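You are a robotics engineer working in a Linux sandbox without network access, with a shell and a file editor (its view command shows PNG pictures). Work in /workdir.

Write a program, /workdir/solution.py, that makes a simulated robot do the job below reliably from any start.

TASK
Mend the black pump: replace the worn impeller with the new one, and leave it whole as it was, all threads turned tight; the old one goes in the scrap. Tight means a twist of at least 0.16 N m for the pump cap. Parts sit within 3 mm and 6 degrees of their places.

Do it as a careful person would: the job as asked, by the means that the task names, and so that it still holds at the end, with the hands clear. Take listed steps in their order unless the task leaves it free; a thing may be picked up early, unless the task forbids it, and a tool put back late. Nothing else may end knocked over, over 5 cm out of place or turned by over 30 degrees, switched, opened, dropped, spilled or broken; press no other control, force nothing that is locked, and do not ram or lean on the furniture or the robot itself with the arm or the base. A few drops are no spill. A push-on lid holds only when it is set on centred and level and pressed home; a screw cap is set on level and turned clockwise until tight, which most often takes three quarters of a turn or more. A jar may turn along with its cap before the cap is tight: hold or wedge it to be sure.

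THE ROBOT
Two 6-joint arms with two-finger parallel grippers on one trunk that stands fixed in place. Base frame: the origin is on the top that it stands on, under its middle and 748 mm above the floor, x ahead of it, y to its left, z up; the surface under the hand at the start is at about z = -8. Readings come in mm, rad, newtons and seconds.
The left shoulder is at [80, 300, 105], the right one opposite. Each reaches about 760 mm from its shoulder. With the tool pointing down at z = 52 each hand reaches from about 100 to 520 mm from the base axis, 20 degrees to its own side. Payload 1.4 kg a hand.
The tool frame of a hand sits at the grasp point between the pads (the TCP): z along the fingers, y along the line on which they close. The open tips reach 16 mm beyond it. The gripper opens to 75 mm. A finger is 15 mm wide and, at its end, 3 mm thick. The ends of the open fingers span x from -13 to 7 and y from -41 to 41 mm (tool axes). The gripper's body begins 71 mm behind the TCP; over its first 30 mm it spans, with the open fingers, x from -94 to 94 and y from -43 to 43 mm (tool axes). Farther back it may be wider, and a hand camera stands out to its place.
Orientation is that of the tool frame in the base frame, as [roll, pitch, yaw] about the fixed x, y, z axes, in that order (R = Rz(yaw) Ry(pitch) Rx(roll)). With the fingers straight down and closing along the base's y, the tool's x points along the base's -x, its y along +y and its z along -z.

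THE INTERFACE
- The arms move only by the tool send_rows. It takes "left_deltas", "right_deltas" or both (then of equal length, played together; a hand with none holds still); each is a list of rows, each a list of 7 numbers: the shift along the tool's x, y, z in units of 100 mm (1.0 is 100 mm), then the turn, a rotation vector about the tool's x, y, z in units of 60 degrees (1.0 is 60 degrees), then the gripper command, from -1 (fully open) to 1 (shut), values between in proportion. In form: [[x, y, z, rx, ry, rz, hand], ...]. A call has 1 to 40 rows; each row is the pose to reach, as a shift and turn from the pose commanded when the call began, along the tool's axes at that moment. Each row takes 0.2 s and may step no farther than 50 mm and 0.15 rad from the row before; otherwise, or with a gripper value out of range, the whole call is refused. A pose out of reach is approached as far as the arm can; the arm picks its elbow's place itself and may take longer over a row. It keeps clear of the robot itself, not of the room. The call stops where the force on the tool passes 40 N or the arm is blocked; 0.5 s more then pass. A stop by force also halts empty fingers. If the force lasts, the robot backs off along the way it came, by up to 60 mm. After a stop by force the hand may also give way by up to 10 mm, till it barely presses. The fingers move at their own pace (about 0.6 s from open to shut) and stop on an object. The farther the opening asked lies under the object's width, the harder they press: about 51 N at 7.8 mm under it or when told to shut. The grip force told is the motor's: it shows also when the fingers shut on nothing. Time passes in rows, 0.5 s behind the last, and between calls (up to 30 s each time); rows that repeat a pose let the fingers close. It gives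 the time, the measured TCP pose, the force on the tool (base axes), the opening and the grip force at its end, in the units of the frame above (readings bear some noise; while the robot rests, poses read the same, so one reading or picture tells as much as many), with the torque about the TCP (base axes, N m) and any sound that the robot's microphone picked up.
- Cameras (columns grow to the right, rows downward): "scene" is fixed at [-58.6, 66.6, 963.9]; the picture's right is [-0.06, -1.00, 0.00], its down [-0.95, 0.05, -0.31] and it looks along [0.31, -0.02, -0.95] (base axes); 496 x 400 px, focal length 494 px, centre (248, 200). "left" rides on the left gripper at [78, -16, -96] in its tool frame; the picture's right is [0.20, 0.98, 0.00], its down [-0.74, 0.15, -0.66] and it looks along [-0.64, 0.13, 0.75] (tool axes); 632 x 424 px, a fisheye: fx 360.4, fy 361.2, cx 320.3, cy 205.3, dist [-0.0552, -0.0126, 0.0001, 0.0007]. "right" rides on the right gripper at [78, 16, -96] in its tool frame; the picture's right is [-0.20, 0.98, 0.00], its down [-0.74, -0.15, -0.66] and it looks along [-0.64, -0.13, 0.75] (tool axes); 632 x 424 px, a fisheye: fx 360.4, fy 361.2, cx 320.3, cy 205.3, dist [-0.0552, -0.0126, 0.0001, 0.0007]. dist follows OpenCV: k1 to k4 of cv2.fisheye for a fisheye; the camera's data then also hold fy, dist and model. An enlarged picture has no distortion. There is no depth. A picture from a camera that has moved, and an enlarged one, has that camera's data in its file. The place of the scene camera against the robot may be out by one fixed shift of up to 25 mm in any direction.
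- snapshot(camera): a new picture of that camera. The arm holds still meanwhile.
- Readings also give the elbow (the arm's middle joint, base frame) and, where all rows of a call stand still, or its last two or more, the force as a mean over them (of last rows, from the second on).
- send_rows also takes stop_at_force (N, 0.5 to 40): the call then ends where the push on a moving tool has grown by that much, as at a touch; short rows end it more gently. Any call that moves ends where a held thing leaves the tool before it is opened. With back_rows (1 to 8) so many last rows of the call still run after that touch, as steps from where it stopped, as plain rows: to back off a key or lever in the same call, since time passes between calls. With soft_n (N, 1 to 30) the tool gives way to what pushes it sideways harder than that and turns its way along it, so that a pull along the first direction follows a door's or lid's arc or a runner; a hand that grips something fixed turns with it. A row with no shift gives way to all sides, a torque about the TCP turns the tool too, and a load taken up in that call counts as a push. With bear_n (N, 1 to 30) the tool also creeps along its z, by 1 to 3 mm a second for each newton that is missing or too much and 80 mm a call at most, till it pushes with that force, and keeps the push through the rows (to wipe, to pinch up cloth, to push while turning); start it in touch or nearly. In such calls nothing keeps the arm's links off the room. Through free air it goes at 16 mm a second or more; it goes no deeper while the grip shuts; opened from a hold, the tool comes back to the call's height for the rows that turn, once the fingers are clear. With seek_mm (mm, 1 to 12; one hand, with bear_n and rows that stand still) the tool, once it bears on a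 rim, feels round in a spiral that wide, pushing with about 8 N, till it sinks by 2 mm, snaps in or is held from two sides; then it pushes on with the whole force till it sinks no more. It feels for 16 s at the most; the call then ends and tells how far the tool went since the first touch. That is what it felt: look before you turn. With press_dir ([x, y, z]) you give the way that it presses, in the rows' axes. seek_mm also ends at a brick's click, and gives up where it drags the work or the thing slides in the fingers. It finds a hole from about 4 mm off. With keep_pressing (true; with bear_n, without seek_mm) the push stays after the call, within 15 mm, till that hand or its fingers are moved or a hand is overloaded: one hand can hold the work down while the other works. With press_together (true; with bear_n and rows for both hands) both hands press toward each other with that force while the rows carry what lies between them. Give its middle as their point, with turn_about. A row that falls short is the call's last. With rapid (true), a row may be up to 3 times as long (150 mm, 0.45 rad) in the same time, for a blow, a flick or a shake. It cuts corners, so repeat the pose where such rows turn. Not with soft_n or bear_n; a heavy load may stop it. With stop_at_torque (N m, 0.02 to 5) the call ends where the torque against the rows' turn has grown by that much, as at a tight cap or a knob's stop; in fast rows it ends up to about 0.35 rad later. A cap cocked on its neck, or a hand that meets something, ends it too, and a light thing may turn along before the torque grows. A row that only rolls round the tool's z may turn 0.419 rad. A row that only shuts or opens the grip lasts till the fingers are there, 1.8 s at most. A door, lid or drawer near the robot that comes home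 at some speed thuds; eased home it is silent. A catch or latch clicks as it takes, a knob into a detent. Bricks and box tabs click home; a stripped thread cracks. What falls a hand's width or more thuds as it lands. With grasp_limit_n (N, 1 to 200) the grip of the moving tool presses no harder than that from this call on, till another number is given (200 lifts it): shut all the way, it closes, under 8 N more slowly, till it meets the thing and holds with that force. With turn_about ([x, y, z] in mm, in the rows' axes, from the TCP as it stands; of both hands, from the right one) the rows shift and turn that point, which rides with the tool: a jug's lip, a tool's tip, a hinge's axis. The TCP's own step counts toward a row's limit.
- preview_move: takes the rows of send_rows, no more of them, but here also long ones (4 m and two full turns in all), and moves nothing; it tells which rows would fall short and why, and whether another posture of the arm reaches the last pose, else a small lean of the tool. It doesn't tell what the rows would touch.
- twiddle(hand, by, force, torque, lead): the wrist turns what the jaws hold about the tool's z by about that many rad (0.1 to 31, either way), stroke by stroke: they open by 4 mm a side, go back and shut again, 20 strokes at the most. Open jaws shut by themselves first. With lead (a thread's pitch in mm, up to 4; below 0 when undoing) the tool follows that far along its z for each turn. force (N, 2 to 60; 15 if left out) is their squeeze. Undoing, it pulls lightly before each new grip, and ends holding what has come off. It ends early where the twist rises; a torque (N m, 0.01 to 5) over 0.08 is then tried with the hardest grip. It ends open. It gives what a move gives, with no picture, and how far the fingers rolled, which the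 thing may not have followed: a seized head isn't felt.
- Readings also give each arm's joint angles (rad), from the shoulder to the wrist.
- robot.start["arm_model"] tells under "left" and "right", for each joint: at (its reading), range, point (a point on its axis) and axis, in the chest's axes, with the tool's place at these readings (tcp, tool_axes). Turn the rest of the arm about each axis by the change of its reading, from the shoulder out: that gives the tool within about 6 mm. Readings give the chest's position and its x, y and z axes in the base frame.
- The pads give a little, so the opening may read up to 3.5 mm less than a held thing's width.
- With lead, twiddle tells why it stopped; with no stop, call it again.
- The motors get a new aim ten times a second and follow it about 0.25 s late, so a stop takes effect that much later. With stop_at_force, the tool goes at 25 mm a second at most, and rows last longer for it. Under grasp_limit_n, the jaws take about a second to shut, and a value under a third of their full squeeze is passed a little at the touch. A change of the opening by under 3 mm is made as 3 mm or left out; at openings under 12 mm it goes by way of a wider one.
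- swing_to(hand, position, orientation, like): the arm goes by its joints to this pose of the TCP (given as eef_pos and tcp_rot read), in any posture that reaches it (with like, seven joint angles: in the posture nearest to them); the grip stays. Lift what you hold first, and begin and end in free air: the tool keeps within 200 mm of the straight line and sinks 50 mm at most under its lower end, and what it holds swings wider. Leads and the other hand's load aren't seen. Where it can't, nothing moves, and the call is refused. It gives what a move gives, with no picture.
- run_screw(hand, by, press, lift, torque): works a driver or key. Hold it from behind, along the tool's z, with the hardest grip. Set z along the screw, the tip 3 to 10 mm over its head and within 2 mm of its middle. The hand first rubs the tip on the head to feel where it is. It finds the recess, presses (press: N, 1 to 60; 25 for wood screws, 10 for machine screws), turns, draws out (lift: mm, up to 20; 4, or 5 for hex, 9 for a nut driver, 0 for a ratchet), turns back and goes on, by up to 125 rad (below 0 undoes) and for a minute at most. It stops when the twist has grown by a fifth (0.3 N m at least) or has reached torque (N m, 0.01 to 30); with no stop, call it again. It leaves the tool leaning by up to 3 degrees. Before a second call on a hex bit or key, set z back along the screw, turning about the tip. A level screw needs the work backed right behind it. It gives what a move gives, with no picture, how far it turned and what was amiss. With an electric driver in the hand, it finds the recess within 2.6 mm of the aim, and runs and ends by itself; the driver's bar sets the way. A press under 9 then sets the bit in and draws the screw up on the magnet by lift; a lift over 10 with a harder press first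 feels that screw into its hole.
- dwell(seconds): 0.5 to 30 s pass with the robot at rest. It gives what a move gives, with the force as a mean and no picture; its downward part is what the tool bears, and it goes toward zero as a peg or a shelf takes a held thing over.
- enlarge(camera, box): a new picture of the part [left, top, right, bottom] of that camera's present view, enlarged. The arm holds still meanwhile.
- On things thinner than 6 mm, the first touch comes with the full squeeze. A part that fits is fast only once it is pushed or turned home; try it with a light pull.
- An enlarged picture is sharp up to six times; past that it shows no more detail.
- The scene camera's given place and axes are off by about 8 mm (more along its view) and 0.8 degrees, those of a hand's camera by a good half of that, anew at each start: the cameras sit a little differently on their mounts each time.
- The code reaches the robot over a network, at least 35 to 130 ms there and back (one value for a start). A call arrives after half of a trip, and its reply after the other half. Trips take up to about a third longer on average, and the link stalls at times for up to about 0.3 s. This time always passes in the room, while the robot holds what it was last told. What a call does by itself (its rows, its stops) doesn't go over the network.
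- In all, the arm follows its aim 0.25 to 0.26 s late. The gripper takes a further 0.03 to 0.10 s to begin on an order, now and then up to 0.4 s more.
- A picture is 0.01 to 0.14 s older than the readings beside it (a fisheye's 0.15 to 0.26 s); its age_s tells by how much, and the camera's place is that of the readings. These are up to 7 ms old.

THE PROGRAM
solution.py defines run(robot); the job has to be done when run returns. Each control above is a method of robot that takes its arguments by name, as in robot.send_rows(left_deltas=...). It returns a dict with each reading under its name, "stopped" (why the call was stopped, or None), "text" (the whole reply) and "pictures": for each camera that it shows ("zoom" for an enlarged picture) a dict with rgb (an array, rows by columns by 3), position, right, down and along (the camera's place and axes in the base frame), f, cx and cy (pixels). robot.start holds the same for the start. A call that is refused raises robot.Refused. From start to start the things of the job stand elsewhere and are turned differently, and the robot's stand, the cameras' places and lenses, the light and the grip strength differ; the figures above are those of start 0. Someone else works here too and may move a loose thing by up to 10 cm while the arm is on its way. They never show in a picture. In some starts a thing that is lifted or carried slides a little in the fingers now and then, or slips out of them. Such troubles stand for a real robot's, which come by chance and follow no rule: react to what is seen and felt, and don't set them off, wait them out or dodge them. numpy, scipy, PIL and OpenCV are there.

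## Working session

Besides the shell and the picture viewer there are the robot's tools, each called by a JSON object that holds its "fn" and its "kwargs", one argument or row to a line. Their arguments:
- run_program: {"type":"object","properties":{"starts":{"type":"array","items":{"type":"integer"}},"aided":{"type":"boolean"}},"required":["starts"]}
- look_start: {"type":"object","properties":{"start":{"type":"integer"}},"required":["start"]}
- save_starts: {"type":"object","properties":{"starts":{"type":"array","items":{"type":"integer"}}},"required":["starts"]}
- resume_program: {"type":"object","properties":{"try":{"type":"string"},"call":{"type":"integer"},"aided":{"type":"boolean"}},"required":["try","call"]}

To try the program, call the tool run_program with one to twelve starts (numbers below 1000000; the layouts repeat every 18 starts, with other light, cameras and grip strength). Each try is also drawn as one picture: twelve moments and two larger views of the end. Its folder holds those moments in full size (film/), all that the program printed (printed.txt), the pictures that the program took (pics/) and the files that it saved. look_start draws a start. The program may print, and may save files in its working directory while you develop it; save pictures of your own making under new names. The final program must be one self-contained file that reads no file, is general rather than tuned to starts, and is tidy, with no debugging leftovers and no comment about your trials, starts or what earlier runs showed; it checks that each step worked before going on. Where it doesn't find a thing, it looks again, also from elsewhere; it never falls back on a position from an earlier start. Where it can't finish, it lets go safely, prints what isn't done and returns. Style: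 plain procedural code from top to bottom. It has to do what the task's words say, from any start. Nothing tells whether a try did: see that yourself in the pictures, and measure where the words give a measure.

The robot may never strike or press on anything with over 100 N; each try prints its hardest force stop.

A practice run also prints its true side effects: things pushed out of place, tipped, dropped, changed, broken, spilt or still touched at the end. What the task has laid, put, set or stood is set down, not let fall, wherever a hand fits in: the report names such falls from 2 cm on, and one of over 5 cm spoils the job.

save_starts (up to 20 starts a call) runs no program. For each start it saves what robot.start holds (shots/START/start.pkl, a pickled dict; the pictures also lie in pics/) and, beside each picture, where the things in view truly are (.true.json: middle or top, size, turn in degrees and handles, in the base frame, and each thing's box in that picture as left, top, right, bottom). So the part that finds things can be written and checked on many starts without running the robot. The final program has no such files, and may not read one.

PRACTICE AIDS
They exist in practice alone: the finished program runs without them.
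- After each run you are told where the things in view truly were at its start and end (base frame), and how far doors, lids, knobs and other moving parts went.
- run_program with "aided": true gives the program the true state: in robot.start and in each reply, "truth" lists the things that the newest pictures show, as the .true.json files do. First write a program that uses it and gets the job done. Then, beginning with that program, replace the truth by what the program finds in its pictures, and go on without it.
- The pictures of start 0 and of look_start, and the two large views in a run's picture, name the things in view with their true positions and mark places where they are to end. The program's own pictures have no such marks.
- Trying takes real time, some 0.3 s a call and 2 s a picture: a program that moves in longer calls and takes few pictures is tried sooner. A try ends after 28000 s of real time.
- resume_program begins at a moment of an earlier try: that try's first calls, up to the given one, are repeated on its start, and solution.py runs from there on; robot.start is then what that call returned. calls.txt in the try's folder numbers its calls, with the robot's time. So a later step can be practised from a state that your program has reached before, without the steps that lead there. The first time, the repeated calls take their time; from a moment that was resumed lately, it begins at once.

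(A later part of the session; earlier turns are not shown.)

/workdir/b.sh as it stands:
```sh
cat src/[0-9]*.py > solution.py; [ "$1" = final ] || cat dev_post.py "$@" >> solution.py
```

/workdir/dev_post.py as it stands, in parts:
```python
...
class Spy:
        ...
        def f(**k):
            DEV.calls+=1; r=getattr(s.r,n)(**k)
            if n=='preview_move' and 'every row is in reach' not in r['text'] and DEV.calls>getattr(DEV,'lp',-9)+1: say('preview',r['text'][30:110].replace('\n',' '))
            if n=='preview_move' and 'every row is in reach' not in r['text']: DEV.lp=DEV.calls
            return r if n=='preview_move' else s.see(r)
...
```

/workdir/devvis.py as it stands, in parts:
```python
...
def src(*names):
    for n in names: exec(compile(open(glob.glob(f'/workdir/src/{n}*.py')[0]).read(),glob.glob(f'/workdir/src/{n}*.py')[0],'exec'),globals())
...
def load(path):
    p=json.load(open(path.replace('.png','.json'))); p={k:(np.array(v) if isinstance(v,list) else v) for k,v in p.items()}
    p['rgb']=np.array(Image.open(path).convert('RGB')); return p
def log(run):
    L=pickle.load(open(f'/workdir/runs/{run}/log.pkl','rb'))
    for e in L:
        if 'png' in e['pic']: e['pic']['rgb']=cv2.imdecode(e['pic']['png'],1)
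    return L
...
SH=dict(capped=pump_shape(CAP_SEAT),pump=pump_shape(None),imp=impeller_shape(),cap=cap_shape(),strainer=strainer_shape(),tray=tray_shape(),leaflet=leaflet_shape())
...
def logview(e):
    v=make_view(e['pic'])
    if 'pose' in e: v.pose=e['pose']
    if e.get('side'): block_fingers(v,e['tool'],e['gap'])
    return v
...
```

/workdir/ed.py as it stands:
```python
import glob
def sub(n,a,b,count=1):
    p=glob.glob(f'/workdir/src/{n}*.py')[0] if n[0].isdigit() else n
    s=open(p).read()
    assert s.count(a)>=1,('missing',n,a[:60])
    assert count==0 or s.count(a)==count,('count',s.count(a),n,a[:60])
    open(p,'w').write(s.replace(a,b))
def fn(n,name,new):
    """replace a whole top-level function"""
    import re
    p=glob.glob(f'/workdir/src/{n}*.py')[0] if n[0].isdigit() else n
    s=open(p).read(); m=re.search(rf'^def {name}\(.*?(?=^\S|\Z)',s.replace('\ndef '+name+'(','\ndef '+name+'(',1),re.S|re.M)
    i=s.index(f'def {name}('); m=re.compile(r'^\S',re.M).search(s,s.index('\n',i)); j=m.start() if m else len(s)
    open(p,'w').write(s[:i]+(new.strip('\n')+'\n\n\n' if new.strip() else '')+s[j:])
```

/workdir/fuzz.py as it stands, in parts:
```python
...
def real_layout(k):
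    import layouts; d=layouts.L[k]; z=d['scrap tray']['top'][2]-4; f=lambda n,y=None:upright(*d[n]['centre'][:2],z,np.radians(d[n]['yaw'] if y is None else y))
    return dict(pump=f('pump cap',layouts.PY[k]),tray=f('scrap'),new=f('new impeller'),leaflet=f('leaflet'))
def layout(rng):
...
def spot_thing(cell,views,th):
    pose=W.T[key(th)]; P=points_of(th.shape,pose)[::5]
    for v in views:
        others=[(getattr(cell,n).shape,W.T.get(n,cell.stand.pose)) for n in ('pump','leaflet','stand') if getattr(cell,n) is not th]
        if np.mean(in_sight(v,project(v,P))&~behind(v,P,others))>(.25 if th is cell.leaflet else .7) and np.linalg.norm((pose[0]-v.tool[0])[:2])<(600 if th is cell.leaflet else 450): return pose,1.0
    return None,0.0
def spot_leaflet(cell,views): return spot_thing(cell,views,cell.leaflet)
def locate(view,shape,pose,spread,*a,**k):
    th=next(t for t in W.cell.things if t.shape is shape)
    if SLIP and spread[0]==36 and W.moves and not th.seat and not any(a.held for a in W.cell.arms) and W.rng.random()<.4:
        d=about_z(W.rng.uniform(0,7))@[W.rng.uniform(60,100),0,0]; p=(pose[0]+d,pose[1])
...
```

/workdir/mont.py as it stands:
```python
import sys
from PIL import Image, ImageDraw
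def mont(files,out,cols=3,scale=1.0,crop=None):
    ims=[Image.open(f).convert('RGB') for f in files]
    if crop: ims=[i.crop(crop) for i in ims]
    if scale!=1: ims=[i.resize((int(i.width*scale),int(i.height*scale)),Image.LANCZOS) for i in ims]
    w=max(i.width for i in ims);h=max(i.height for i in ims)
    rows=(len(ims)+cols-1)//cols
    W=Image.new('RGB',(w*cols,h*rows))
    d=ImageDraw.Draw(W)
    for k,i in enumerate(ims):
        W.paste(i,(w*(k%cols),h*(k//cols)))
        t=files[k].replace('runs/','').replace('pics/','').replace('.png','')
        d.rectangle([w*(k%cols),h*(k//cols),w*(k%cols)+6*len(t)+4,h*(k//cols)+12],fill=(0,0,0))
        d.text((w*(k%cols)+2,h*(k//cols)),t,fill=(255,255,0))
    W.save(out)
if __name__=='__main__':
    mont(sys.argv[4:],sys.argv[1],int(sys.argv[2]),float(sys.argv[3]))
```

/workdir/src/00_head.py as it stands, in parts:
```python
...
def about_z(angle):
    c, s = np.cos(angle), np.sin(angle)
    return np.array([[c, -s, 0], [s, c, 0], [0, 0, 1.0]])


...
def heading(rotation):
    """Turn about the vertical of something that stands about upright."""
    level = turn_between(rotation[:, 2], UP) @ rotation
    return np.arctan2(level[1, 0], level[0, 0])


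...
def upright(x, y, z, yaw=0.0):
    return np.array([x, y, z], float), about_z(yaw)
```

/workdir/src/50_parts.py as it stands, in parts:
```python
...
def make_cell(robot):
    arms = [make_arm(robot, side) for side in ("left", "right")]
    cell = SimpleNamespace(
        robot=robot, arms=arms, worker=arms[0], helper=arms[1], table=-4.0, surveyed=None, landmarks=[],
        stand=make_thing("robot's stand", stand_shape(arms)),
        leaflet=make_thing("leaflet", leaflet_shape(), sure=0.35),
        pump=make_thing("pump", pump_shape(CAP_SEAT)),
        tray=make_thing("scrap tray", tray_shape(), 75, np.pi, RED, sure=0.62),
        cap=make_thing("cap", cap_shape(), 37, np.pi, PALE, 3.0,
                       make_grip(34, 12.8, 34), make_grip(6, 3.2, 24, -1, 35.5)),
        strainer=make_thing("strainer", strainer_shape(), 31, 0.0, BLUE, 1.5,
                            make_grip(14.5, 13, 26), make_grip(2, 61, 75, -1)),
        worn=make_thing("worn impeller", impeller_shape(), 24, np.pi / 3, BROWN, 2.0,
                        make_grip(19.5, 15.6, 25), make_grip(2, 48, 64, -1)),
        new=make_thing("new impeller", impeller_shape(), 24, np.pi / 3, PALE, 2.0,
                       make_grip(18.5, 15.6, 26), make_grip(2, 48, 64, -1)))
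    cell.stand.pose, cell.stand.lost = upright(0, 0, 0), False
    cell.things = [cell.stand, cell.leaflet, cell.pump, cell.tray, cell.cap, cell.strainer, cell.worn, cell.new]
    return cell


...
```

```bash
cd /workdir && cat > /tmp/t3.py <<'E'
exec(open('/workdir/devvis.py').read()); src('50','55','60','65')
import re
for run in [r.split('/')[1] for r in sorted(glob.glob('runs/08[56]_*/log.pkl')+glob.glob('runs/07[37]_*/log.pkl'))]:
    L=log(run); TT={t['name']:t for e in L[::-1] for t in e['truth']}; T=TT['leaflet']
    txt=open(f'runs/{run}/dev.txt').read(); i=re.search(r' pump (left|right) ',txt).start(); j=txt.index('off?')
    out=[]; sides=set()
    for side,n,last in re.findall(r'panorama (\w+) .*?\] (\d+) to pic (\d+)',txt[i:j]):
        if side in sides: continue
        sides.add(side); n,last=int(n),int(last)
        pump=[it[1] for e in L[:last] for it in e['items'] if it[0]=='capped'][-1]
        pump=upright(*pump[0],heading(pump[1]))
        cell=SimpleNamespace(leaflet=SimpleNamespace(shape=SH['leaflet']),pump=SimpleNamespace(pose=pump))
        V=[logview(e) for e in L[last-n+1:last+1]]
        p,s=spot_leaflet(cell,V)
        if p is None: out.append((side,None)); continue
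        err=(p[0][:2]-pump[0][:2])-(np.array(T['centre'][:2])-TT['pump cap']['centre'][:2])
        out.append((side[0],round(float(s),2),(np.r_[err,0]@about_z(np.radians(T['yaw'])))[:2].round().tolist()))
    print(run[:3],run[9:],*out)
E
python3 /tmp/t3.py
```

```text
073 506 ('r', 0.55, [1.0, -7.0])
073 514 ('l', 0.43, [-3.0, 1.0])
073 515 ('l', 0.56, [-12.0, 1.0])
073 530 ('l', 0.48, [-8.0, 3.0])
073 538 ('r', 0.53, [2.0, 4.0]) ('l', 0.28, [19.0, 3.0])
073 539 ('r', 0.51, [-1.0, -3.0])
073 546 ('r', 0.48, [4.0, 3.0])
073 548 ('l', 0.55, [-10.0, 3.0])
073 550 ('l', 0.49, [-3.0, -4.0])
073 558 ('l', 0.41, [-12.0, -2.0])
073 586 ('l', 0.5, [2.0, -2.0])
073 594 ('l', 0.41, [-9.0, -5.0])
077 126 ('l', 0.51, [-11.0, -2.0])
077 137 ('l', 0.47, [-7.0, 2.0])
077 138 ('r', 0.51, [-5.0, -6.0])
077 139 ('l', 0.45, [-2.0, -3.0])
077 144 ('l', 0.44, [-12.0, -0.0])
077 145 ('l', 0.44, [-16.0, -3.0])
077 147 ('r', 0.48, [-3.0, -2.0])
077 520 ('r', 0.52, [5.0, 4.0]) ('l', 0.24, [-271.0, 15.0])
085 155 ('l', 0.4, [-21.0, -6.0]) ('r', 0.37, [18.0, -8.0])
086 131 ('r', 0.42, [8.0, -4.0]) ('l', 0.37, [410.0, 65.0])
086 137 ('l', 0.48, [-6.0, 2.0])
086 147 ('r', 0.47, [-3.0, -2.0])
086 152 ('l', 0.53, [-9.0, 4.0])
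086 155 ('l', 0.33, [-59.0, -8.0]) ('r', 0.37, [17.0, -9.0])
086 514 ('l', 0.43, [-2.0, -4.0])
086 539 ('r', 0.56, [-2.0, -4.0])
086 546 ('r', 0.51, [3.0, 3.0])
086 558 ('l', 0.44, [-13.0, -2.0])
086 594 ('l', 0.43, [-4.0, -3.0])
```

```bash
cd /workdir && python3 - <<'E'
exec(open('/workdir/ed.py').read())
sub('50','sure=0.35','sure=0.39')
sub('fuzz.py','def spot_leaflet(cell,views): return spot_thing(cell,views,cell.leaflet)\n','''def spot_leaflet(cell,views):
    import os
    p,s=spot_thing(cell,views,cell.leaflet); return p,s*float(os.environ.get('LEAF',1))
''')
E
sh b.sh final; LEAF=0.36 timeout 560 python3 fuzz.py 1800 1818 | tail -8 | cut -c1-400;  LEAF=0.36 timeout 400 python3 fuzz.py 0 40 | tail -8 | cut -c1-400
```

```text
18 of 18
40 of 40
```

```bash
cd /workdir && sh b.sh final && python3 lint.py && cp solution.py bak/final_087.py && cp -r src bak/src_087
```

```text
unused attr None
1934 lines
```

{"fn": "run_program", "kwargs": {
  "starts": [160,161,162,163,164,165,166,167,168,169,170,171]
}}

```text
start 160: the program ran to its end; ended at 1001 s after 920 calls; force stops 0; side effects: none; picture: runs/087_start160/film.png
truly, at the start (base frame, mm): new impeller middle [417.0, -55.0, 11.0], turned -175.0 degrees; pump cap middle [318.0, -154.0, 93.0], turned -83.0 degrees; scrap tray top [369.0, 121.0, 3.0], turned -95.0 degrees; scrap middle [369.0, 121.0, 12.0], turned -95.0 degrees; leaflet middle [601.0, -63.0, 132.0], turned -82.0 degrees
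truly, at the end (base frame, mm): pump cap middle [318.0, -154.0, 93.0], turned 96.0 degrees; worn impeller middle [372.0, 115.0, 15.0], turned -27.0 degrees; scrap tray top [369.0, 121.0, 3.0], turned -95.0 degrees; scrap middle [369.0, 121.0, 12.0], turned -95.0 degrees
The pump is mended.

start 161: the program ran to its end; ended at 921 s after 809 calls; force stops 0; side effects: none; picture: runs/087_start161/film.png
truly, at the start (base frame, mm): new impeller middle [405.0, -123.0, 2.0], turned -130.0 degrees; pump cap middle [353.0, -236.0, 85.0], turned 93.0 degrees; scrap tray top [147.0, -111.0, -6.0], turned -21.0 degrees; leaflet middle [559.0, -36.0, 123.0], turned -39.0 degrees; scrap middle [147.0, -111.0, 3.0], turned -21.0 degrees
truly, at the end (base frame, mm): pump cap middle [353.0, -236.0, 84.0], turned -43.0 degrees; worn impeller middle [148.0, -110.0, 6.0], turned 15.0 degrees; scrap tray top [147.0, -111.0, -6.0], turned -21.0 degrees; scrap middle [147.0, -111.0, 3.0], turned -21.0 degrees; leaflet middle [559.0, -36.0, 123.0], turned -39.0 degrees
Setback: the cap has left the fingers
The pump is mended.

start 162: the program ran to its end; ended at 931 s after 872 calls; force stops 0; side effects: none; picture: runs/087_start162/film.png
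truly, at the start (base frame, mm): new impeller middle [253.0, -163.0, 4.0], turned 133.0 degrees; pump cap middle [287.0, 86.0, 86.0], turned -56.0 degrees; scrap tray top [191.0, 251.0, -4.0], turned -117.0 degrees; scrap middle [191.0, 251.0, 5.0], turned -117.0 degrees; leaflet middle [571.0, 74.0, 125.0], turned -102.0 degrees
truly, at the end (base frame, mm): pump cap middle [287.0, 86.0, 86.0], turned -96.0 degrees; worn impeller middle [193.0, 252.0, 8.0], turned -57.0 degrees; scrap tray top [191.0, 251.0, -4.0], turned -117.0 degrees; scrap middle [191.0, 251.0, 5.0], turned -117.0 degrees; leaflet middle [571.0, 74.0, 125.0], turned -102.0 degrees
The pump is mended.

start 163: the program ran to its end; ended at 990 s after 897 calls; force stops 0; side effects: none; picture: runs/087_start163/film.png
truly, at the start (base frame, mm): new impeller middle [366.0, -184.0, 11.0], turned -179.0 degrees; pump cap middle [285.0, 82.0, 94.0], turned 67.0 degrees; scrap tray top [316.0, 327.0, 3.0], turned -80.0 degrees; scrap middle [316.0, 327.0, 12.0], turned -80.0 degrees; leaflet middle [543.0, 134.0, 132.0], turned -88.0 degrees
truly, at the end (base frame, mm): new impeller middle [285.0, 82.0, 56.0], turned -97.0 degrees; coin strainer middle [286.0, 82.0, 80.0], turned -96.0 degrees; pump cap middle [285.0, 82.0, 93.0], turned -131.0 degrees; worn impeller middle [315.0, 327.0, 15.0], turned -43.0 degrees; scrap tray top [316.0, 327.0, 3.0], turned -80.0 degrees; scrap middle [316.0, 327.0, 12.0], turned -80.0 degrees; leaflet middle [543.0, 134.0, 132.0], turned -88.0 degrees
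Setback: the cap is not where it was
The pump is mended.

start 164: the program ran to its end; ended at 811 s after 774 calls; force stops 0; side effects: none; picture: runs/087_start164/film.png
truly, at the start (base frame, mm): new impeller middle [234.0, -67.0, 12.0], turned 45.0 degrees; pump cap middle [298.0, -185.0, 95.0], turned 134.0 degrees; scrap tray top [112.0, -120.0, 4.0], turned -26.0 degrees; leaflet middle [583.0, -73.0, 133.0], turned -52.0 degrees; scrap middle [112.0, -120.0, 12.0], turned -26.0 degrees
truly, at the end (base frame, mm): pump cap middle [298.0, -185.0, 93.0], turned 135.0 degrees; worn impeller middle [112.0, -122.0, 16.0], turned 1.0 degrees; scrap tray top [112.0, -120.0, 4.0], turned -26.0 degrees; scrap middle [112.0, -120.0, 12.0], turned -26.0 degrees; leaflet middle [583.0, -73.0, 133.0], turned -52.0 degrees
Setback: the new impeller is not where it was
The pump is mended.

start 165: the program ran to its end; ended at 909 s after 818 calls; force stops 0; side effects: none; picture: runs/087_start165/film.png
truly, at the start (base frame, mm): new impeller middle [511.0, -306.0, 3.0], turned 14.0 degrees; pump cap middle [402.0, -195.0, 84.0], turned -40.0 degrees; scrap tray top [232.0, -121.0, -5.0], turned -22.0 degrees; scrap middle [232.0, -121.0, 3.0], turned -22.0 degrees; leaflet middle [476.0, -28.0, 124.0], turned -44.0 degrees
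truly, at the end (base frame, mm): pump cap middle [402.0, -195.0, 84.0], turned -80.0 degrees; worn impeller middle [231.0, -122.0, 7.0], turned -16.0 degrees; scrap tray top [232.0, -121.0, -5.0], turned -22.0 degrees; scrap middle [232.0, -121.0, 3.0], turned -22.0 degrees; leaflet middle [476.0, -28.0, 124.0], turned -44.0 degrees
Setback: the cap is not where it was
The pump is mended.

start 166: the program ran to its end; ended at 924 s after 844 calls; force stops 0; side effects: none; picture: runs/087_start166/film.png
truly, at the start (base frame, mm): new impeller middle [236.0, -372.0, 3.0], turned -105.0 degrees; pump cap middle [343.0, -224.0, 85.0], turned 94.0 degrees; scrap tray top [266.0, 51.0, -5.0], turned -69.0 degrees; scrap middle [266.0, 51.0, 3.0], turned -69.0 degrees; leaflet middle [613.0, -97.0, 123.0], turned -53.0 degrees
truly, at the end (base frame, mm): pump cap middle [343.0, -224.0, 84.0], turned -78.0 degrees; worn impeller middle [268.0, 49.0, 7.0], turned 1.0 degrees; scrap tray top [266.0, 51.0, -5.0], turned -69.0 degrees; scrap middle [266.0, 51.0, 3.0], turned -69.0 degrees; enamel mug middle [48.0, 680.0, 31.0], turned -10.0 degrees; leaflet middle [613.0, -97.0, 123.0], turned -53.0 degrees
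Setback: the strainer is not where it was
The pump is mended.

start 167: the program ran to its end; ended at 827 s after 725 calls; force stops 0; side effects: none; picture: runs/087_start167/film.png
truly, at the start (base frame, mm): new impeller middle [494.0, -201.0, 5.0], turned -81.0 degrees; pump cap middle [351.0, -176.0, 86.0], turned -46.0 degrees; scrap tray top [125.0, -84.0, -3.0], turned -29.0 degrees; leaflet middle [579.0, -8.0, 125.0], turned -50.0 degrees; scrap middle [125.0, -84.0, 5.0], turned -29.0 degrees
truly, at the end (base frame, mm): pump cap middle [351.0, -176.0, 86.0], turned 133.0 degrees; worn impeller middle [124.0, -85.0, 9.0], turned 1.0 degrees; scrap tray top [125.0, -83.0, -3.0], turned -29.0 degrees; scrap middle [125.0, -83.0, 5.0], turned -29.0 degrees
The pump is mended.

start 168: the program ran to its end; ended at 964 s after 833 calls; force stops 0; side effects: none; picture: runs/087_start168/film.png
truly, at the start (base frame, mm): new impeller middle [349.0, -457.0, 11.0], turned 100.0 degrees; pump cap middle [246.0, -289.0, 93.0], turned -88.0 degrees; scrap tray top [121.0, -136.0, 3.0], turned -94.0 degrees; leaflet middle [525.0, -250.0, 132.0], turned -91.0 degrees; scrap middle [121.0, -136.0, 12.0], turned -94.0 degrees; enamel mug middle [574.0, 603.0, 39.0], turned -48.0 degrees
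truly, at the end (base frame, mm): pump cap middle [246.0, -289.0, 93.0], turned -88.0 degrees; worn impeller middle [122.0, -135.0, 15.0], turned -28.0 degrees; scrap tray top [121.0, -136.0, 3.0], turned -94.0 degrees; scrap middle [121.0, -136.0, 12.0], turned -94.0 degrees; leaflet middle [525.0, -250.0, 132.0], turned -91.0 degrees
Setback: the cap is not where it was
The pump is mended.

start 169: the program ran to its end; ended at 797 s after 741 calls; force stops 0; side effects: none; picture: runs/087_start169/film.png
truly, at the start (base frame, mm): new impeller middle [447.0, -431.0, 3.0], turned -68.0 degrees; pump cap middle [311.0, -203.0, 84.0], turned -46.0 degrees; scrap tray top [196.0, -61.0, -5.0], turned -65.0 degrees; leaflet middle [554.0, -131.0, 123.0], turned -54.0 degrees; scrap middle [196.0, -61.0, 3.0], turned -65.0 degrees
truly, at the end (base frame, mm): pump cap middle [311.0, -203.0, 84.0], turned -60.0 degrees; worn impeller middle [196.0, -62.0, 7.0], turned 0.0 degrees; scrap tray top [196.0, -61.0, -5.0], turned -65.0 degrees; scrap middle [196.0, -61.0, 3.0], turned -65.0 degrees; leaflet middle [554.0, -131.0, 123.0], turned -54.0 degrees
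The pump is mended.

start 170: the program ran to its end; ended at 870 s after 744 calls; force stops 0; side effects: none; picture: runs/087_start170/film.png
truly, at the start (base frame, mm): new impeller middle [242.0, -56.0, 8.0], turned 75.0 degrees; pump cap middle [281.0, 121.0, 89.0], turned -130.0 degrees; scrap tray top [441.0, 334.0, 0.0], turned -156.0 degrees; scrap middle [441.0, 334.0, 8.0], turned -156.0 degrees; leaflet middle [529.0, -59.0, 128.0], turned -120.0 degrees
truly, at the end (base frame, mm): new impeller middle [281.0, 121.0, 53.0], turned 111.0 degrees; coin strainer middle [281.0, 121.0, 77.0], turned -130.0 degrees; pump cap middle [281.0, 121.0, 89.0], turned 50.0 degrees; worn impeller middle [441.0, 334.0, 12.0], turned -88.0 degrees; scrap tray top [441.0, 334.0, 0.0], turned -156.0 degrees; scrap middle [441.0, 334.0, 8.0], turned -156.0 degrees; leaflet middle [529.0, -59.0, 128.0], turned -120.0 degrees
Setback: the cap is not where it was
The pump is mended.

start 171: the program ran to its end; ended at 926 s after 809 calls; force stops 0; side effects: none; picture: runs/087_start171/film.png
truly, at the start (base frame, mm): new impeller middle [188.0, -35.0, 6.0], turned 128.0 degrees; pump cap middle [338.0, 151.0, 88.0], turned -60.0 degrees; scrap tray top [447.0, 389.0, -2.0], turned -108.0 degrees; scrap middle [447.0, 389.0, 7.0], turned -108.0 degrees; leaflet middle [510.0, 4.0, 127.0], turned -129.0 degrees
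truly, at the end (base frame, mm): pump cap middle [338.0, 151.0, 88.0], turned 45.0 degrees; worn impeller middle [446.0, 388.0, 10.0], turned -87.0 degrees; scrap tray top [447.0, 389.0, -2.0], turned -108.0 degrees; scrap middle [447.0, 389.0, 7.0], turned -108.0 degrees; leaflet middle [510.0, 4.0, 127.0], turned -129.0 degrees
Setback: the cap is not where it was
The pump is mended.
```

```bash
cd /workdir; cat > /tmp/t4.py <<'E'
import glob,re,sys
sys.path.insert(0,'/workdir')
from mont import mont
out=[]
for s in sys.argv[2:]:
    F=sorted(glob.glob(f'runs/{sys.argv[1]}_start{s}/pics/*.png'),key=lambda f:int(f.split('/')[-1].split('_')[0]))
    k=[i for i in range(1,len(F)) if 'zoom' not in F[i] and 'zoom' in F[i-1] and int(F[i].split('/')[-1].split('_')[0])>440]
    i=k[0]; out+=[F[i-1],F[i+3]]
mont(out,'/tmp/m1.png',6,0.4)
E
python3 /tmp/t4.py 087 163 164 165 166 168 170 171
```

```text
Traceback (most recent call last):
  File "/tmp/t4.py", line 8, in <module>
    i=k[0]; out+=[F[i-1],F[i+3]]
      ~^^^
IndexError: list index out of range
```

View /tmp/m1.png

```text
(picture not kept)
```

```bash
cd /workdir && sed -i 's/>440\]/>100]/; s/i=k\[0\]/i=k[-1]/' /tmp/t4.py && python3 /tmp/t4.py 087 163 164 165 166 168 170 171 && cp /tmp/m1.png /tmp/m2.png
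```

```text
(no output)
```

View /tmp/m2.png

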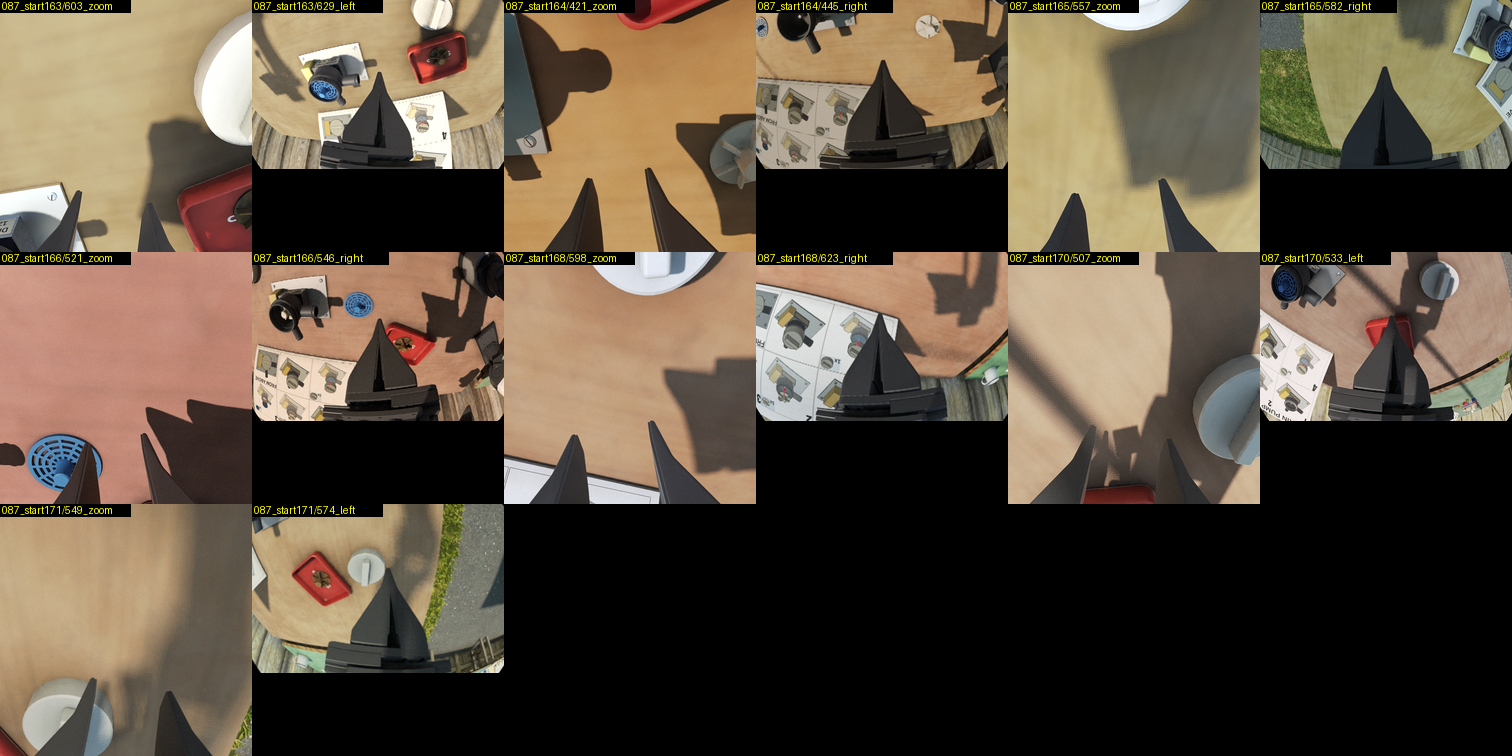

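View /workdir/runs/087_start161/film.png

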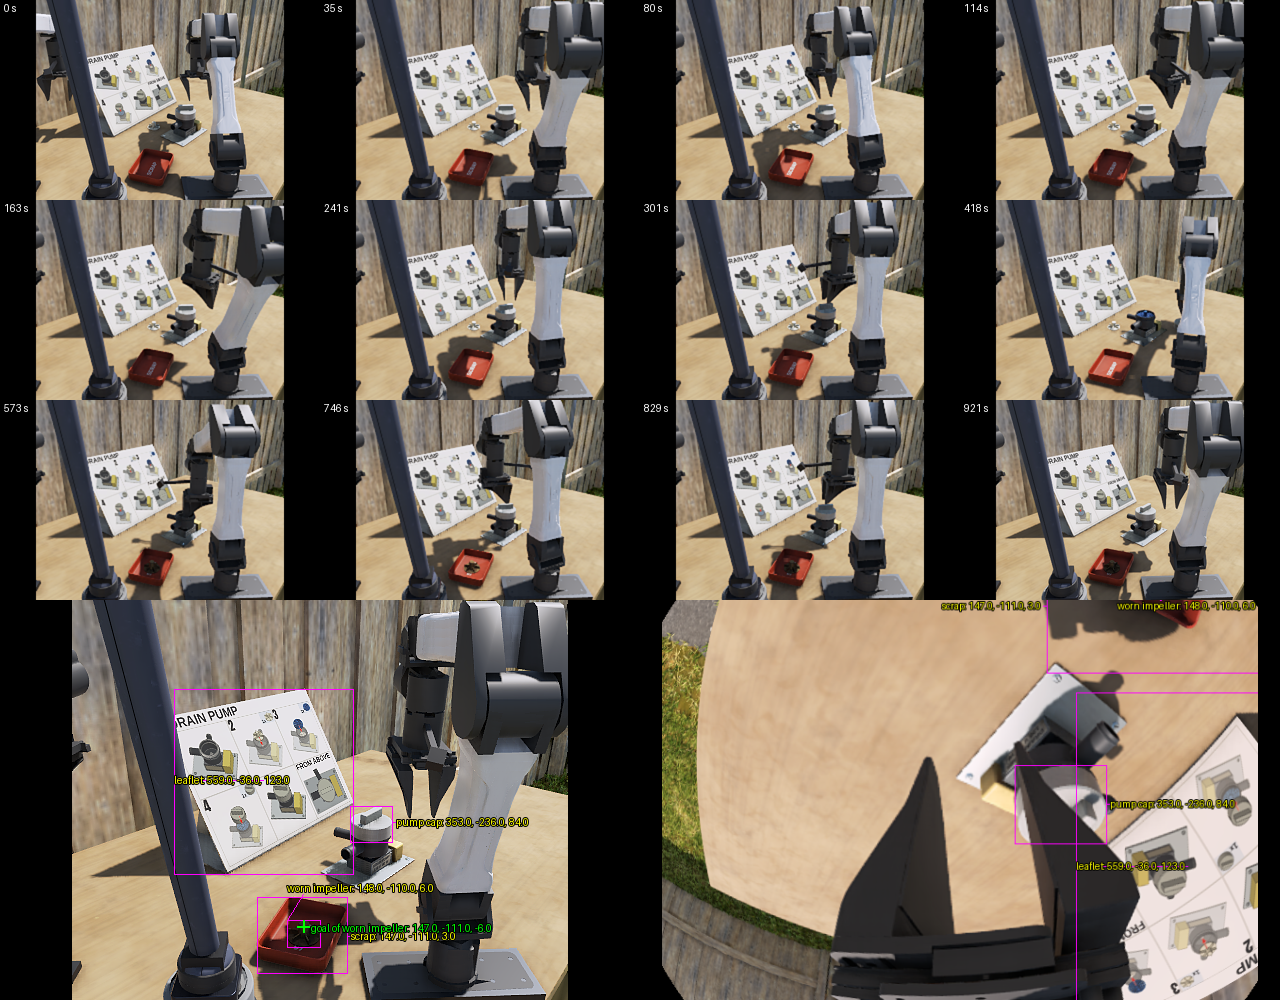

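{"fn": "run_program", "kwargs": {
  "starts": [172,173,174,175,176,177,178,179,180,181,182,183]
}}

```text
start 172: the program ran to its end; ended at 974 s after 861 calls; force stops 0; side effects: none; picture: runs/088_start172/film.png
truly, at the start (base frame, mm): new impeller middle [226.0, -76.0, 11.0], turned 131.0 degrees; pump cap middle [282.0, 118.0, 93.0], turned 8.0 degrees; scrap tray top [439.0, 244.0, 3.0], turned -161.0 degrees; scrap middle [439.0, 244.0, 11.0], turned -161.0 degrees; leaflet middle [513.0, -60.0, 131.0], turned -148.0 degrees
truly, at the end (base frame, mm): new impeller middle [282.0, 118.0, 56.0], turned 104.0 degrees; coin strainer middle [282.0, 118.0, 80.0], turned -137.0 degrees; pump cap middle [282.0, 118.0, 92.0], turned -138.0 degrees; worn impeller middle [439.0, 245.0, 15.0], turned -100.0 degrees; scrap tray top [439.0, 244.0, 3.0], turned -161.0 degrees; scrap middle [439.0, 244.0, 11.0], turned -161.0 degrees; leaflet middle [513.0, -60.0, 131.0], turned -148.0 degrees
Setback: the cap has left the fingers
Setback: the new impeller is not where it was
The pump is mended.

start 173: the program ran to its end; ended at 833 s after 767 calls; force stops 0; side effects: none; picture: runs/088_start173/film.png
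truly, at the start (base frame, mm): new impeller middle [340.0, -76.0, 4.0], turned 152.0 degrees; pump cap middle [313.0, 73.0, 87.0], turned 123.0 degrees; scrap tray top [205.0, 211.0, -4.0], turned -101.0 degrees; scrap middle [205.0, 211.0, 5.0], turned -101.0 degrees; leaflet middle [590.0, -62.0, 125.0], turned -114.0 degrees
truly, at the end (base frame, mm): pump cap middle [313.0, 73.0, 86.0], turned -137.0 degrees; worn impeller middle [207.0, 213.0, 8.0], turned -87.0 degrees; scrap tray top [205.0, 211.0, -4.0], turned -101.0 degrees; scrap middle [205.0, 211.0, 5.0], turned -101.0 degrees; leaflet middle [590.0, -62.0, 125.0], turned -114.0 degrees
The pump is mended.

start 174: the program ran to its end; ended at 966 s after 860 calls; force stops 0; side effects: none; picture: runs/088_start174/film.png
truly, at the start (base frame, mm): new impeller middle [593.0, -420.0, 10.0], turned 141.0 degrees; pump cap middle [374.0, -180.0, 92.0], turned 52.0 degrees; scrap tray top [108.0, -85.0, 2.0], turned -50.0 degrees; leaflet middle [579.0, -33.0, 130.0], turned -32.0 degrees; scrap middle [108.0, -85.0, 10.0], turned -50.0 degrees
truly, at the end (base frame, mm): pump cap middle [374.0, -180.0, 91.0], turned -49.0 degrees; worn impeller middle [108.0, -86.0, 14.0], turned 14.0 degrees; scrap tray top [108.0, -85.0, 2.0], turned -50.0 degrees; scrap middle [108.0, -85.0, 10.0], turned -50.0 degrees; leaflet middle [579.0, -33.0, 130.0], turned -32.0 degrees
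Setback: the strainer is not where it was
The pump is mended.

start 175: the program ran to its end; ended at 1025 s after 897 calls; force stops 0; side effects: none; picture: runs/088_start175/film.png
truly, at the start (base frame, mm): new impeller middle [225.0, -121.0, 3.0], turned 110.0 degrees; pump cap middle [298.0, 73.0, 86.0], turned 128.0 degrees; scrap tray top [263.0, 357.0, -5.0], turned -77.0 degrees; leaflet middle [516.0, 184.0, 124.0], turned -105.0 degrees; scrap middle [263.0, 357.0, 4.0], turned -77.0 degrees
truly, at the end (base frame, mm): coin strainer middle [298.0, 74.0, 72.0], turned -165.0 degrees; pump cap middle [298.0, 73.0, 85.0], turned -95.0 degrees; worn impeller middle [262.0, 359.0, 7.0], turned -29.0 degrees; scrap tray top [263.0, 357.0, -5.0], turned -77.0 degrees; scrap middle [263.0, 357.0, 4.0], turned -77.0 degrees; leaflet middle [516.0, 184.0, 124.0], turned -105.0 degrees
Setback: the strainer is not where it was
The pump is mended.

start 176: the program ran to its end; ended at 784 s after 712 calls; force stops 0; side effects: none; picture: runs/088_start176/film.png
truly, at the start (base frame, mm): new impeller middle [388.0, -382.0, 4.0], turned 137.0 degrees; pump cap middle [292.0, -264.0, 86.0], turned -51.0 degrees; scrap tray top [154.0, -161.0, -4.0], turned -49.0 degrees; leaflet middle [488.0, -126.0, 125.0], turned -64.0 degrees; scrap middle [154.0, -161.0, 5.0], turned -49.0 degrees
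truly, at the end (base frame, mm): pump cap middle [292.0, -264.0, 86.0], turned 129.0 degrees; worn impeller middle [156.0, -159.0, 8.0], turned 1.0 degrees; scrap tray top [154.0, -161.0, -4.0], turned -49.0 degrees; scrap middle [154.0, -161.0, 5.0], turned -49.0 degrees; leaflet middle [488.0, -126.0, 125.0], turned -64.0 degrees
The pump is mended.

start 177: the program ran to its end; ended at 845 s after 766 calls; force stops 0; side effects: none; picture: runs/088_start177/film.png
truly, at the start (base frame, mm): new impeller middle [508.0, -269.0, 3.0], turned 7.0 degrees; pump cap middle [381.0, -206.0, 85.0], turned 96.0 degrees; leaflet middle [619.0, -28.0, 123.0], turned -52.0 degrees; scrap middle [106.0, -101.0, 3.0], turned -72.0 degrees
truly, at the end (base frame, mm): pump cap middle [381.0, -206.0, 84.0], turned -43.0 degrees; worn impeller middle [107.0, -101.0, 7.0], turned 14.0 degrees; scrap tray top [106.0, -101.0, -5.0], turned -72.0 degrees; scrap middle [106.0, -101.0, 3.0], turned -72.0 degrees
The pump is mended.

start 178: the program ran to its end; ended at 1048 s after 986 calls; force stops 0; side effects: none; picture: runs/088_start178/film.png
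truly, at the start (base frame, mm): new impeller middle [417.0, -55.0, 11.0], turned -175.0 degrees; pump cap middle [318.0, -154.0, 93.0], turned -83.0 degrees; scrap tray top [369.0, 121.0, 3.0], turned -95.0 degrees; scrap middle [369.0, 121.0, 12.0], turned -95.0 degrees; leaflet middle [601.0, -63.0, 132.0], turned -82.0 degrees
truly, at the end (base frame, mm): pump cap middle [318.0, -154.0, 93.0], turned -84.0 degrees; worn impeller middle [371.0, 117.0, 15.0], turned -12.0 degrees; scrap tray top [369.0, 121.0, 3.0], turned -95.0 degrees; scrap middle [369.0, 121.0, 12.0], turned -95.0 degrees
Setback: the strainer has left the fingers
The pump is mended.

start 179: the program ran to its end; ended at 863 s after 732 calls; force stops 0; side effects: none; picture: runs/088_start179/film.png
truly, at the start (base frame, mm): new impeller middle [405.0, -123.0, 2.0], turned -130.0 degrees; pump cap middle [353.0, -236.0, 85.0], turned 93.0 degrees; scrap tray top [147.0, -111.0, -6.0], turned -21.0 degrees; leaflet middle [559.0, -36.0, 123.0], turned -39.0 degrees; scrap middle [147.0, -111.0, 3.0], turned -21.0 degrees
truly, at the end (base frame, mm): pump cap middle [353.0, -236.0, 84.0], turned -55.0 degrees; worn impeller middle [149.0, -110.0, 6.0], turned 15.0 degrees; scrap tray top [147.0, -111.0, -6.0], turned -21.0 degrees; scrap middle [147.0, -111.0, 3.0], turned -21.0 degrees; leaflet middle [559.0, -36.0, 123.0], turned -39.0 degrees
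The pump is mended.

start 180: the program ran to its end; ended at 1063 s after 960 calls; force stops 0; side effects: none; picture: runs/088_start180/film.png
truly, at the start (base frame, mm): new impeller middle [253.0, -163.0, 4.0], turned 133.0 degrees; pump cap middle [287.0, 86.0, 86.0], turned -56.0 degrees; scrap tray top [191.0, 251.0, -4.0], turned -117.0 degrees; scrap middle [191.0, 251.0, 5.0], turned -117.0 degrees; leaflet middle [571.0, 74.0, 125.0], turned -102.0 degrees
truly, at the end (base frame, mm): new impeller middle [287.0, 86.0, 49.0], turned -156.0 degrees; coin strainer middle [287.0, 85.0, 73.0], turned -97.0 degrees; pump cap middle [287.0, 86.0, 86.0], turned -134.0 degrees; worn impeller middle [189.0, 253.0, 8.0], turned -44.0 degrees; scrap tray top [191.0, 251.0, -4.0], turned -117.0 degrees; scrap middle [191.0, 251.0, 5.0], turned -117.0 degrees; leaflet middle [571.0, 74.0, 125.0], turned -102.0 degrees
Setback: the new impeller is not where it was
Setback: the cap has slid in the fingers
The pump is mended.

start 181: the program ran to its end; ended at 925 s after 829 calls; force stops 0; side effects: none; picture: runs/088_start181/film.png
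truly, at the start (base frame, mm): new impeller middle [366.0, -184.0, 11.0], turned -179.0 degrees; pump cap middle [285.0, 82.0, 94.0], turned 67.0 degrees; scrap tray top [316.0, 327.0, 3.0], turned -80.0 degrees; scrap middle [316.0, 327.0, 12.0], turned -80.0 degrees; leaflet middle [543.0, 134.0, 132.0], turned -88.0 degrees
truly, at the end (base frame, mm): pump cap middle [285.0, 82.0, 93.0], turned -97.0 degrees; worn impeller middle [315.0, 327.0, 15.0], turned -43.0 degrees; scrap tray top [316.0, 327.0, 3.0], turned -80.0 degrees; scrap middle [316.0, 327.0, 12.0], turned -80.0 degrees; leaflet middle [543.0, 134.0, 132.0], turned -88.0 degrees
The pump is mended.

start 182: the program ran to its end; ended at 763 s after 710 calls; force stops 0; side effects: none; picture: runs/088_start182/film.png
truly, at the start (base frame, mm): new impeller middle [234.0, -67.0, 12.0], turned 45.0 degrees; pump cap middle [298.0, -185.0, 95.0], turned 134.0 degrees; scrap tray top [112.0, -120.0, 4.0], turned -26.0 degrees; leaflet middle [583.0, -73.0, 133.0], turned -52.0 degrees; scrap middle [112.0, -120.0, 12.0], turned -26.0 degrees
truly, at the end (base frame, mm): pump cap middle [298.0, -185.0, 93.0], turned -45.0 degrees; worn impeller middle [111.0, -122.0, 16.0], turned 0.0 degrees; scrap tray top [112.0, -120.0, 4.0], turned -26.0 degrees; scrap middle [112.0, -120.0, 12.0], turned -26.0 degrees; leaflet middle [583.0, -73.0, 133.0], turned -52.0 degrees
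The pump is mended.

start 183: the program ran to its end; ended at 863 s after 768 calls; force stops 0; side effects: none; picture: runs/088_start183/film.png
truly, at the start (base frame, mm): new impeller middle [511.0, -306.0, 3.0], turned 14.0 degrees; pump cap middle [402.0, -195.0, 84.0], turned -40.0 degrees; scrap tray top [232.0, -121.0, -5.0], turned -22.0 degrees; scrap middle [232.0, -121.0, 3.0], turned -22.0 degrees; leaflet middle [476.0, -28.0, 124.0], turned -44.0 degrees
truly, at the end (base frame, mm): pump cap middle [402.0, -195.0, 84.0], turned -80.0 degrees; worn impeller middle [232.0, -121.0, 7.0], turned -15.0 degrees; scrap tray top [232.0, -121.0, -5.0], turned -22.0 degrees; scrap middle [232.0, -121.0, 3.0], turned -22.0 degrees; leaflet middle [476.0, -28.0, 124.0], turned -44.0 degrees
The pump is mended.
```

```bash
cd /workdir; cat > /tmp/t5.py <<'E'
import glob,json,sys,numpy as np
sys.path.insert(0,'/workdir')
from mont import mont
out=[]
for d in sorted(glob.glob('runs/08[78]_start*')):
    F=sorted([f for f in glob.glob(d+'/pics/*.png') if '/000_' not in f],key=lambda f:int(f.split('/')[-1].split('_')[0]))
    C=[l.split()[3] for l in open(d+'/calls.txt')]
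    idx=[i for i,c in enumerate(C) if c in('snapshot','enlarge')]
    def aim(f):
        j=json.load(open(f[:-3]+'json')); p,a=np.array(j['position']),np.array(j['along']); return (p+a*(60-p[2])/a[2])[:2]
    P=aim(F[-1])
    hit=[f for f,i in zip(F,idx) if set(C[i-6:i-1])=={'send_rows'} and C[i+1]=='preview_move' and np.linalg.norm(aim(f)-P)<75]
    out+=hit[-3:-1]
mont(out,'/tmp/m3.png',8,0.42,(90,0,542,424))
E
python3 /tmp/t5.py; cat runs/08[78]_start*/printed.txt | sort | uniq -c; cmp solution.py bak/final_087.py && cmp solution.py runs/088_start183/solution.py && echo final; grep -n "open(\|pickle\|truth\|print(" solution.py; sed -n 1,25p solution.py
```

```text
      2 Setback: the cap has left the fingers
      1 Setback: the cap has slid in the fingers
      5 Setback: the cap is not where it was
      3 Setback: the new impeller is not where it was
      1 Setback: the strainer has left the fingers
      3 Setback: the strainer is not where it was
     24 The pump is mended.
final
1905:            print("Setback:", setback)
1931:            print("Not done:", "; ".join(words for words, *_ in plan[number:]))
1933:    print("The pump is mended.")
"""Replace the worn impeller of the drain pump.

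Things are found and measured by fitting their outlines to pictures from the hands' cameras. The arm nearer to the
pump does the work; the other one helps where that one cannot reach. The steps are listed in run(), at the end.

Lengths are in mm, angles in rad. A pose is a pair (position, rotation matrix).
"""
from types import SimpleNamespace

import cv2
import numpy as np
from scipy.optimize import least_squares
from scipy.spatial.transform import Rotation

UP = np.array([0.0, 0.0, 1.0])


class Setback(Exception):
    """A step did not work; it may be tried again."""


class NotFound(Setback):
    """A search from all places has not shown a thing."""
```

View /tmp/m3.png

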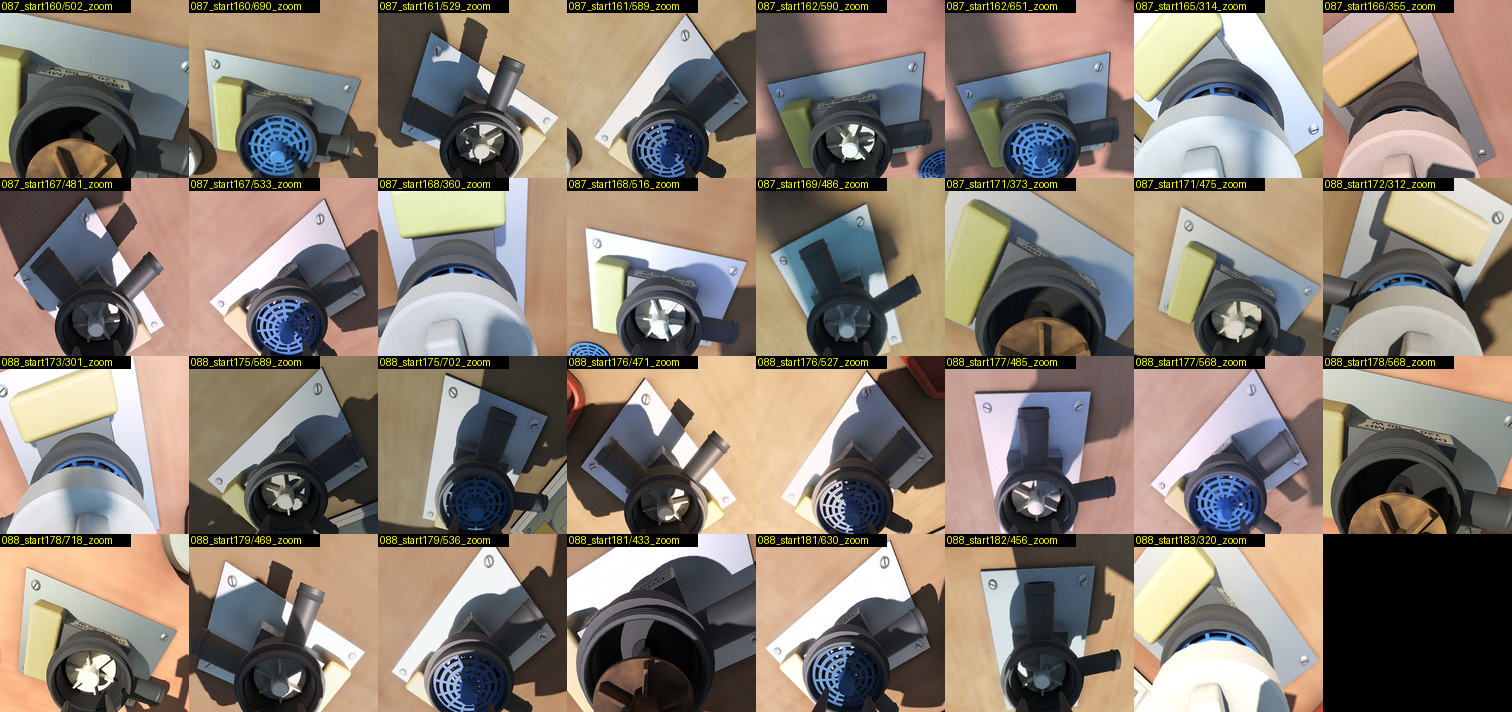

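```bash
cd /workdir && cat > /tmp/t5.py <<'E'
import glob,json,sys,numpy as np
sys.path.insert(0,'/workdir')
from mont import mont
out=[]
for d in sorted(glob.glob('runs/08[78]_start*')):
    F=sorted([f for f in glob.glob(d+'/pics/*.png') if '/000_' not in f],key=lambda f:int(f.split('/')[-1].split('_')[0]))
    J=[json.load(open(f[:-3]+'json')) for f in F]
    hit=[]
    for a,b,f in zip(J,J[1:],F[1:]):
        s=np.subtract(b['position'],a['position'])
        if a['f']==b['f']==J[-1]['f'] and s[2]>8 and np.linalg.norm(s[:2])<15 and np.dot(a['along'],b['along'])>.99: hit.append(f)
    print(len(hit),end=' ')
    out+=hit[:2]
mont(out,'/tmp/m4.png',8,0.5,(130,110,510,424))
E
python3 /tmp/t5.py
```

```text
2 2 2 2 2 2 2 2 3 2 2 2 3 2 2 2 2 2 2 2 2 2 2 2 
```

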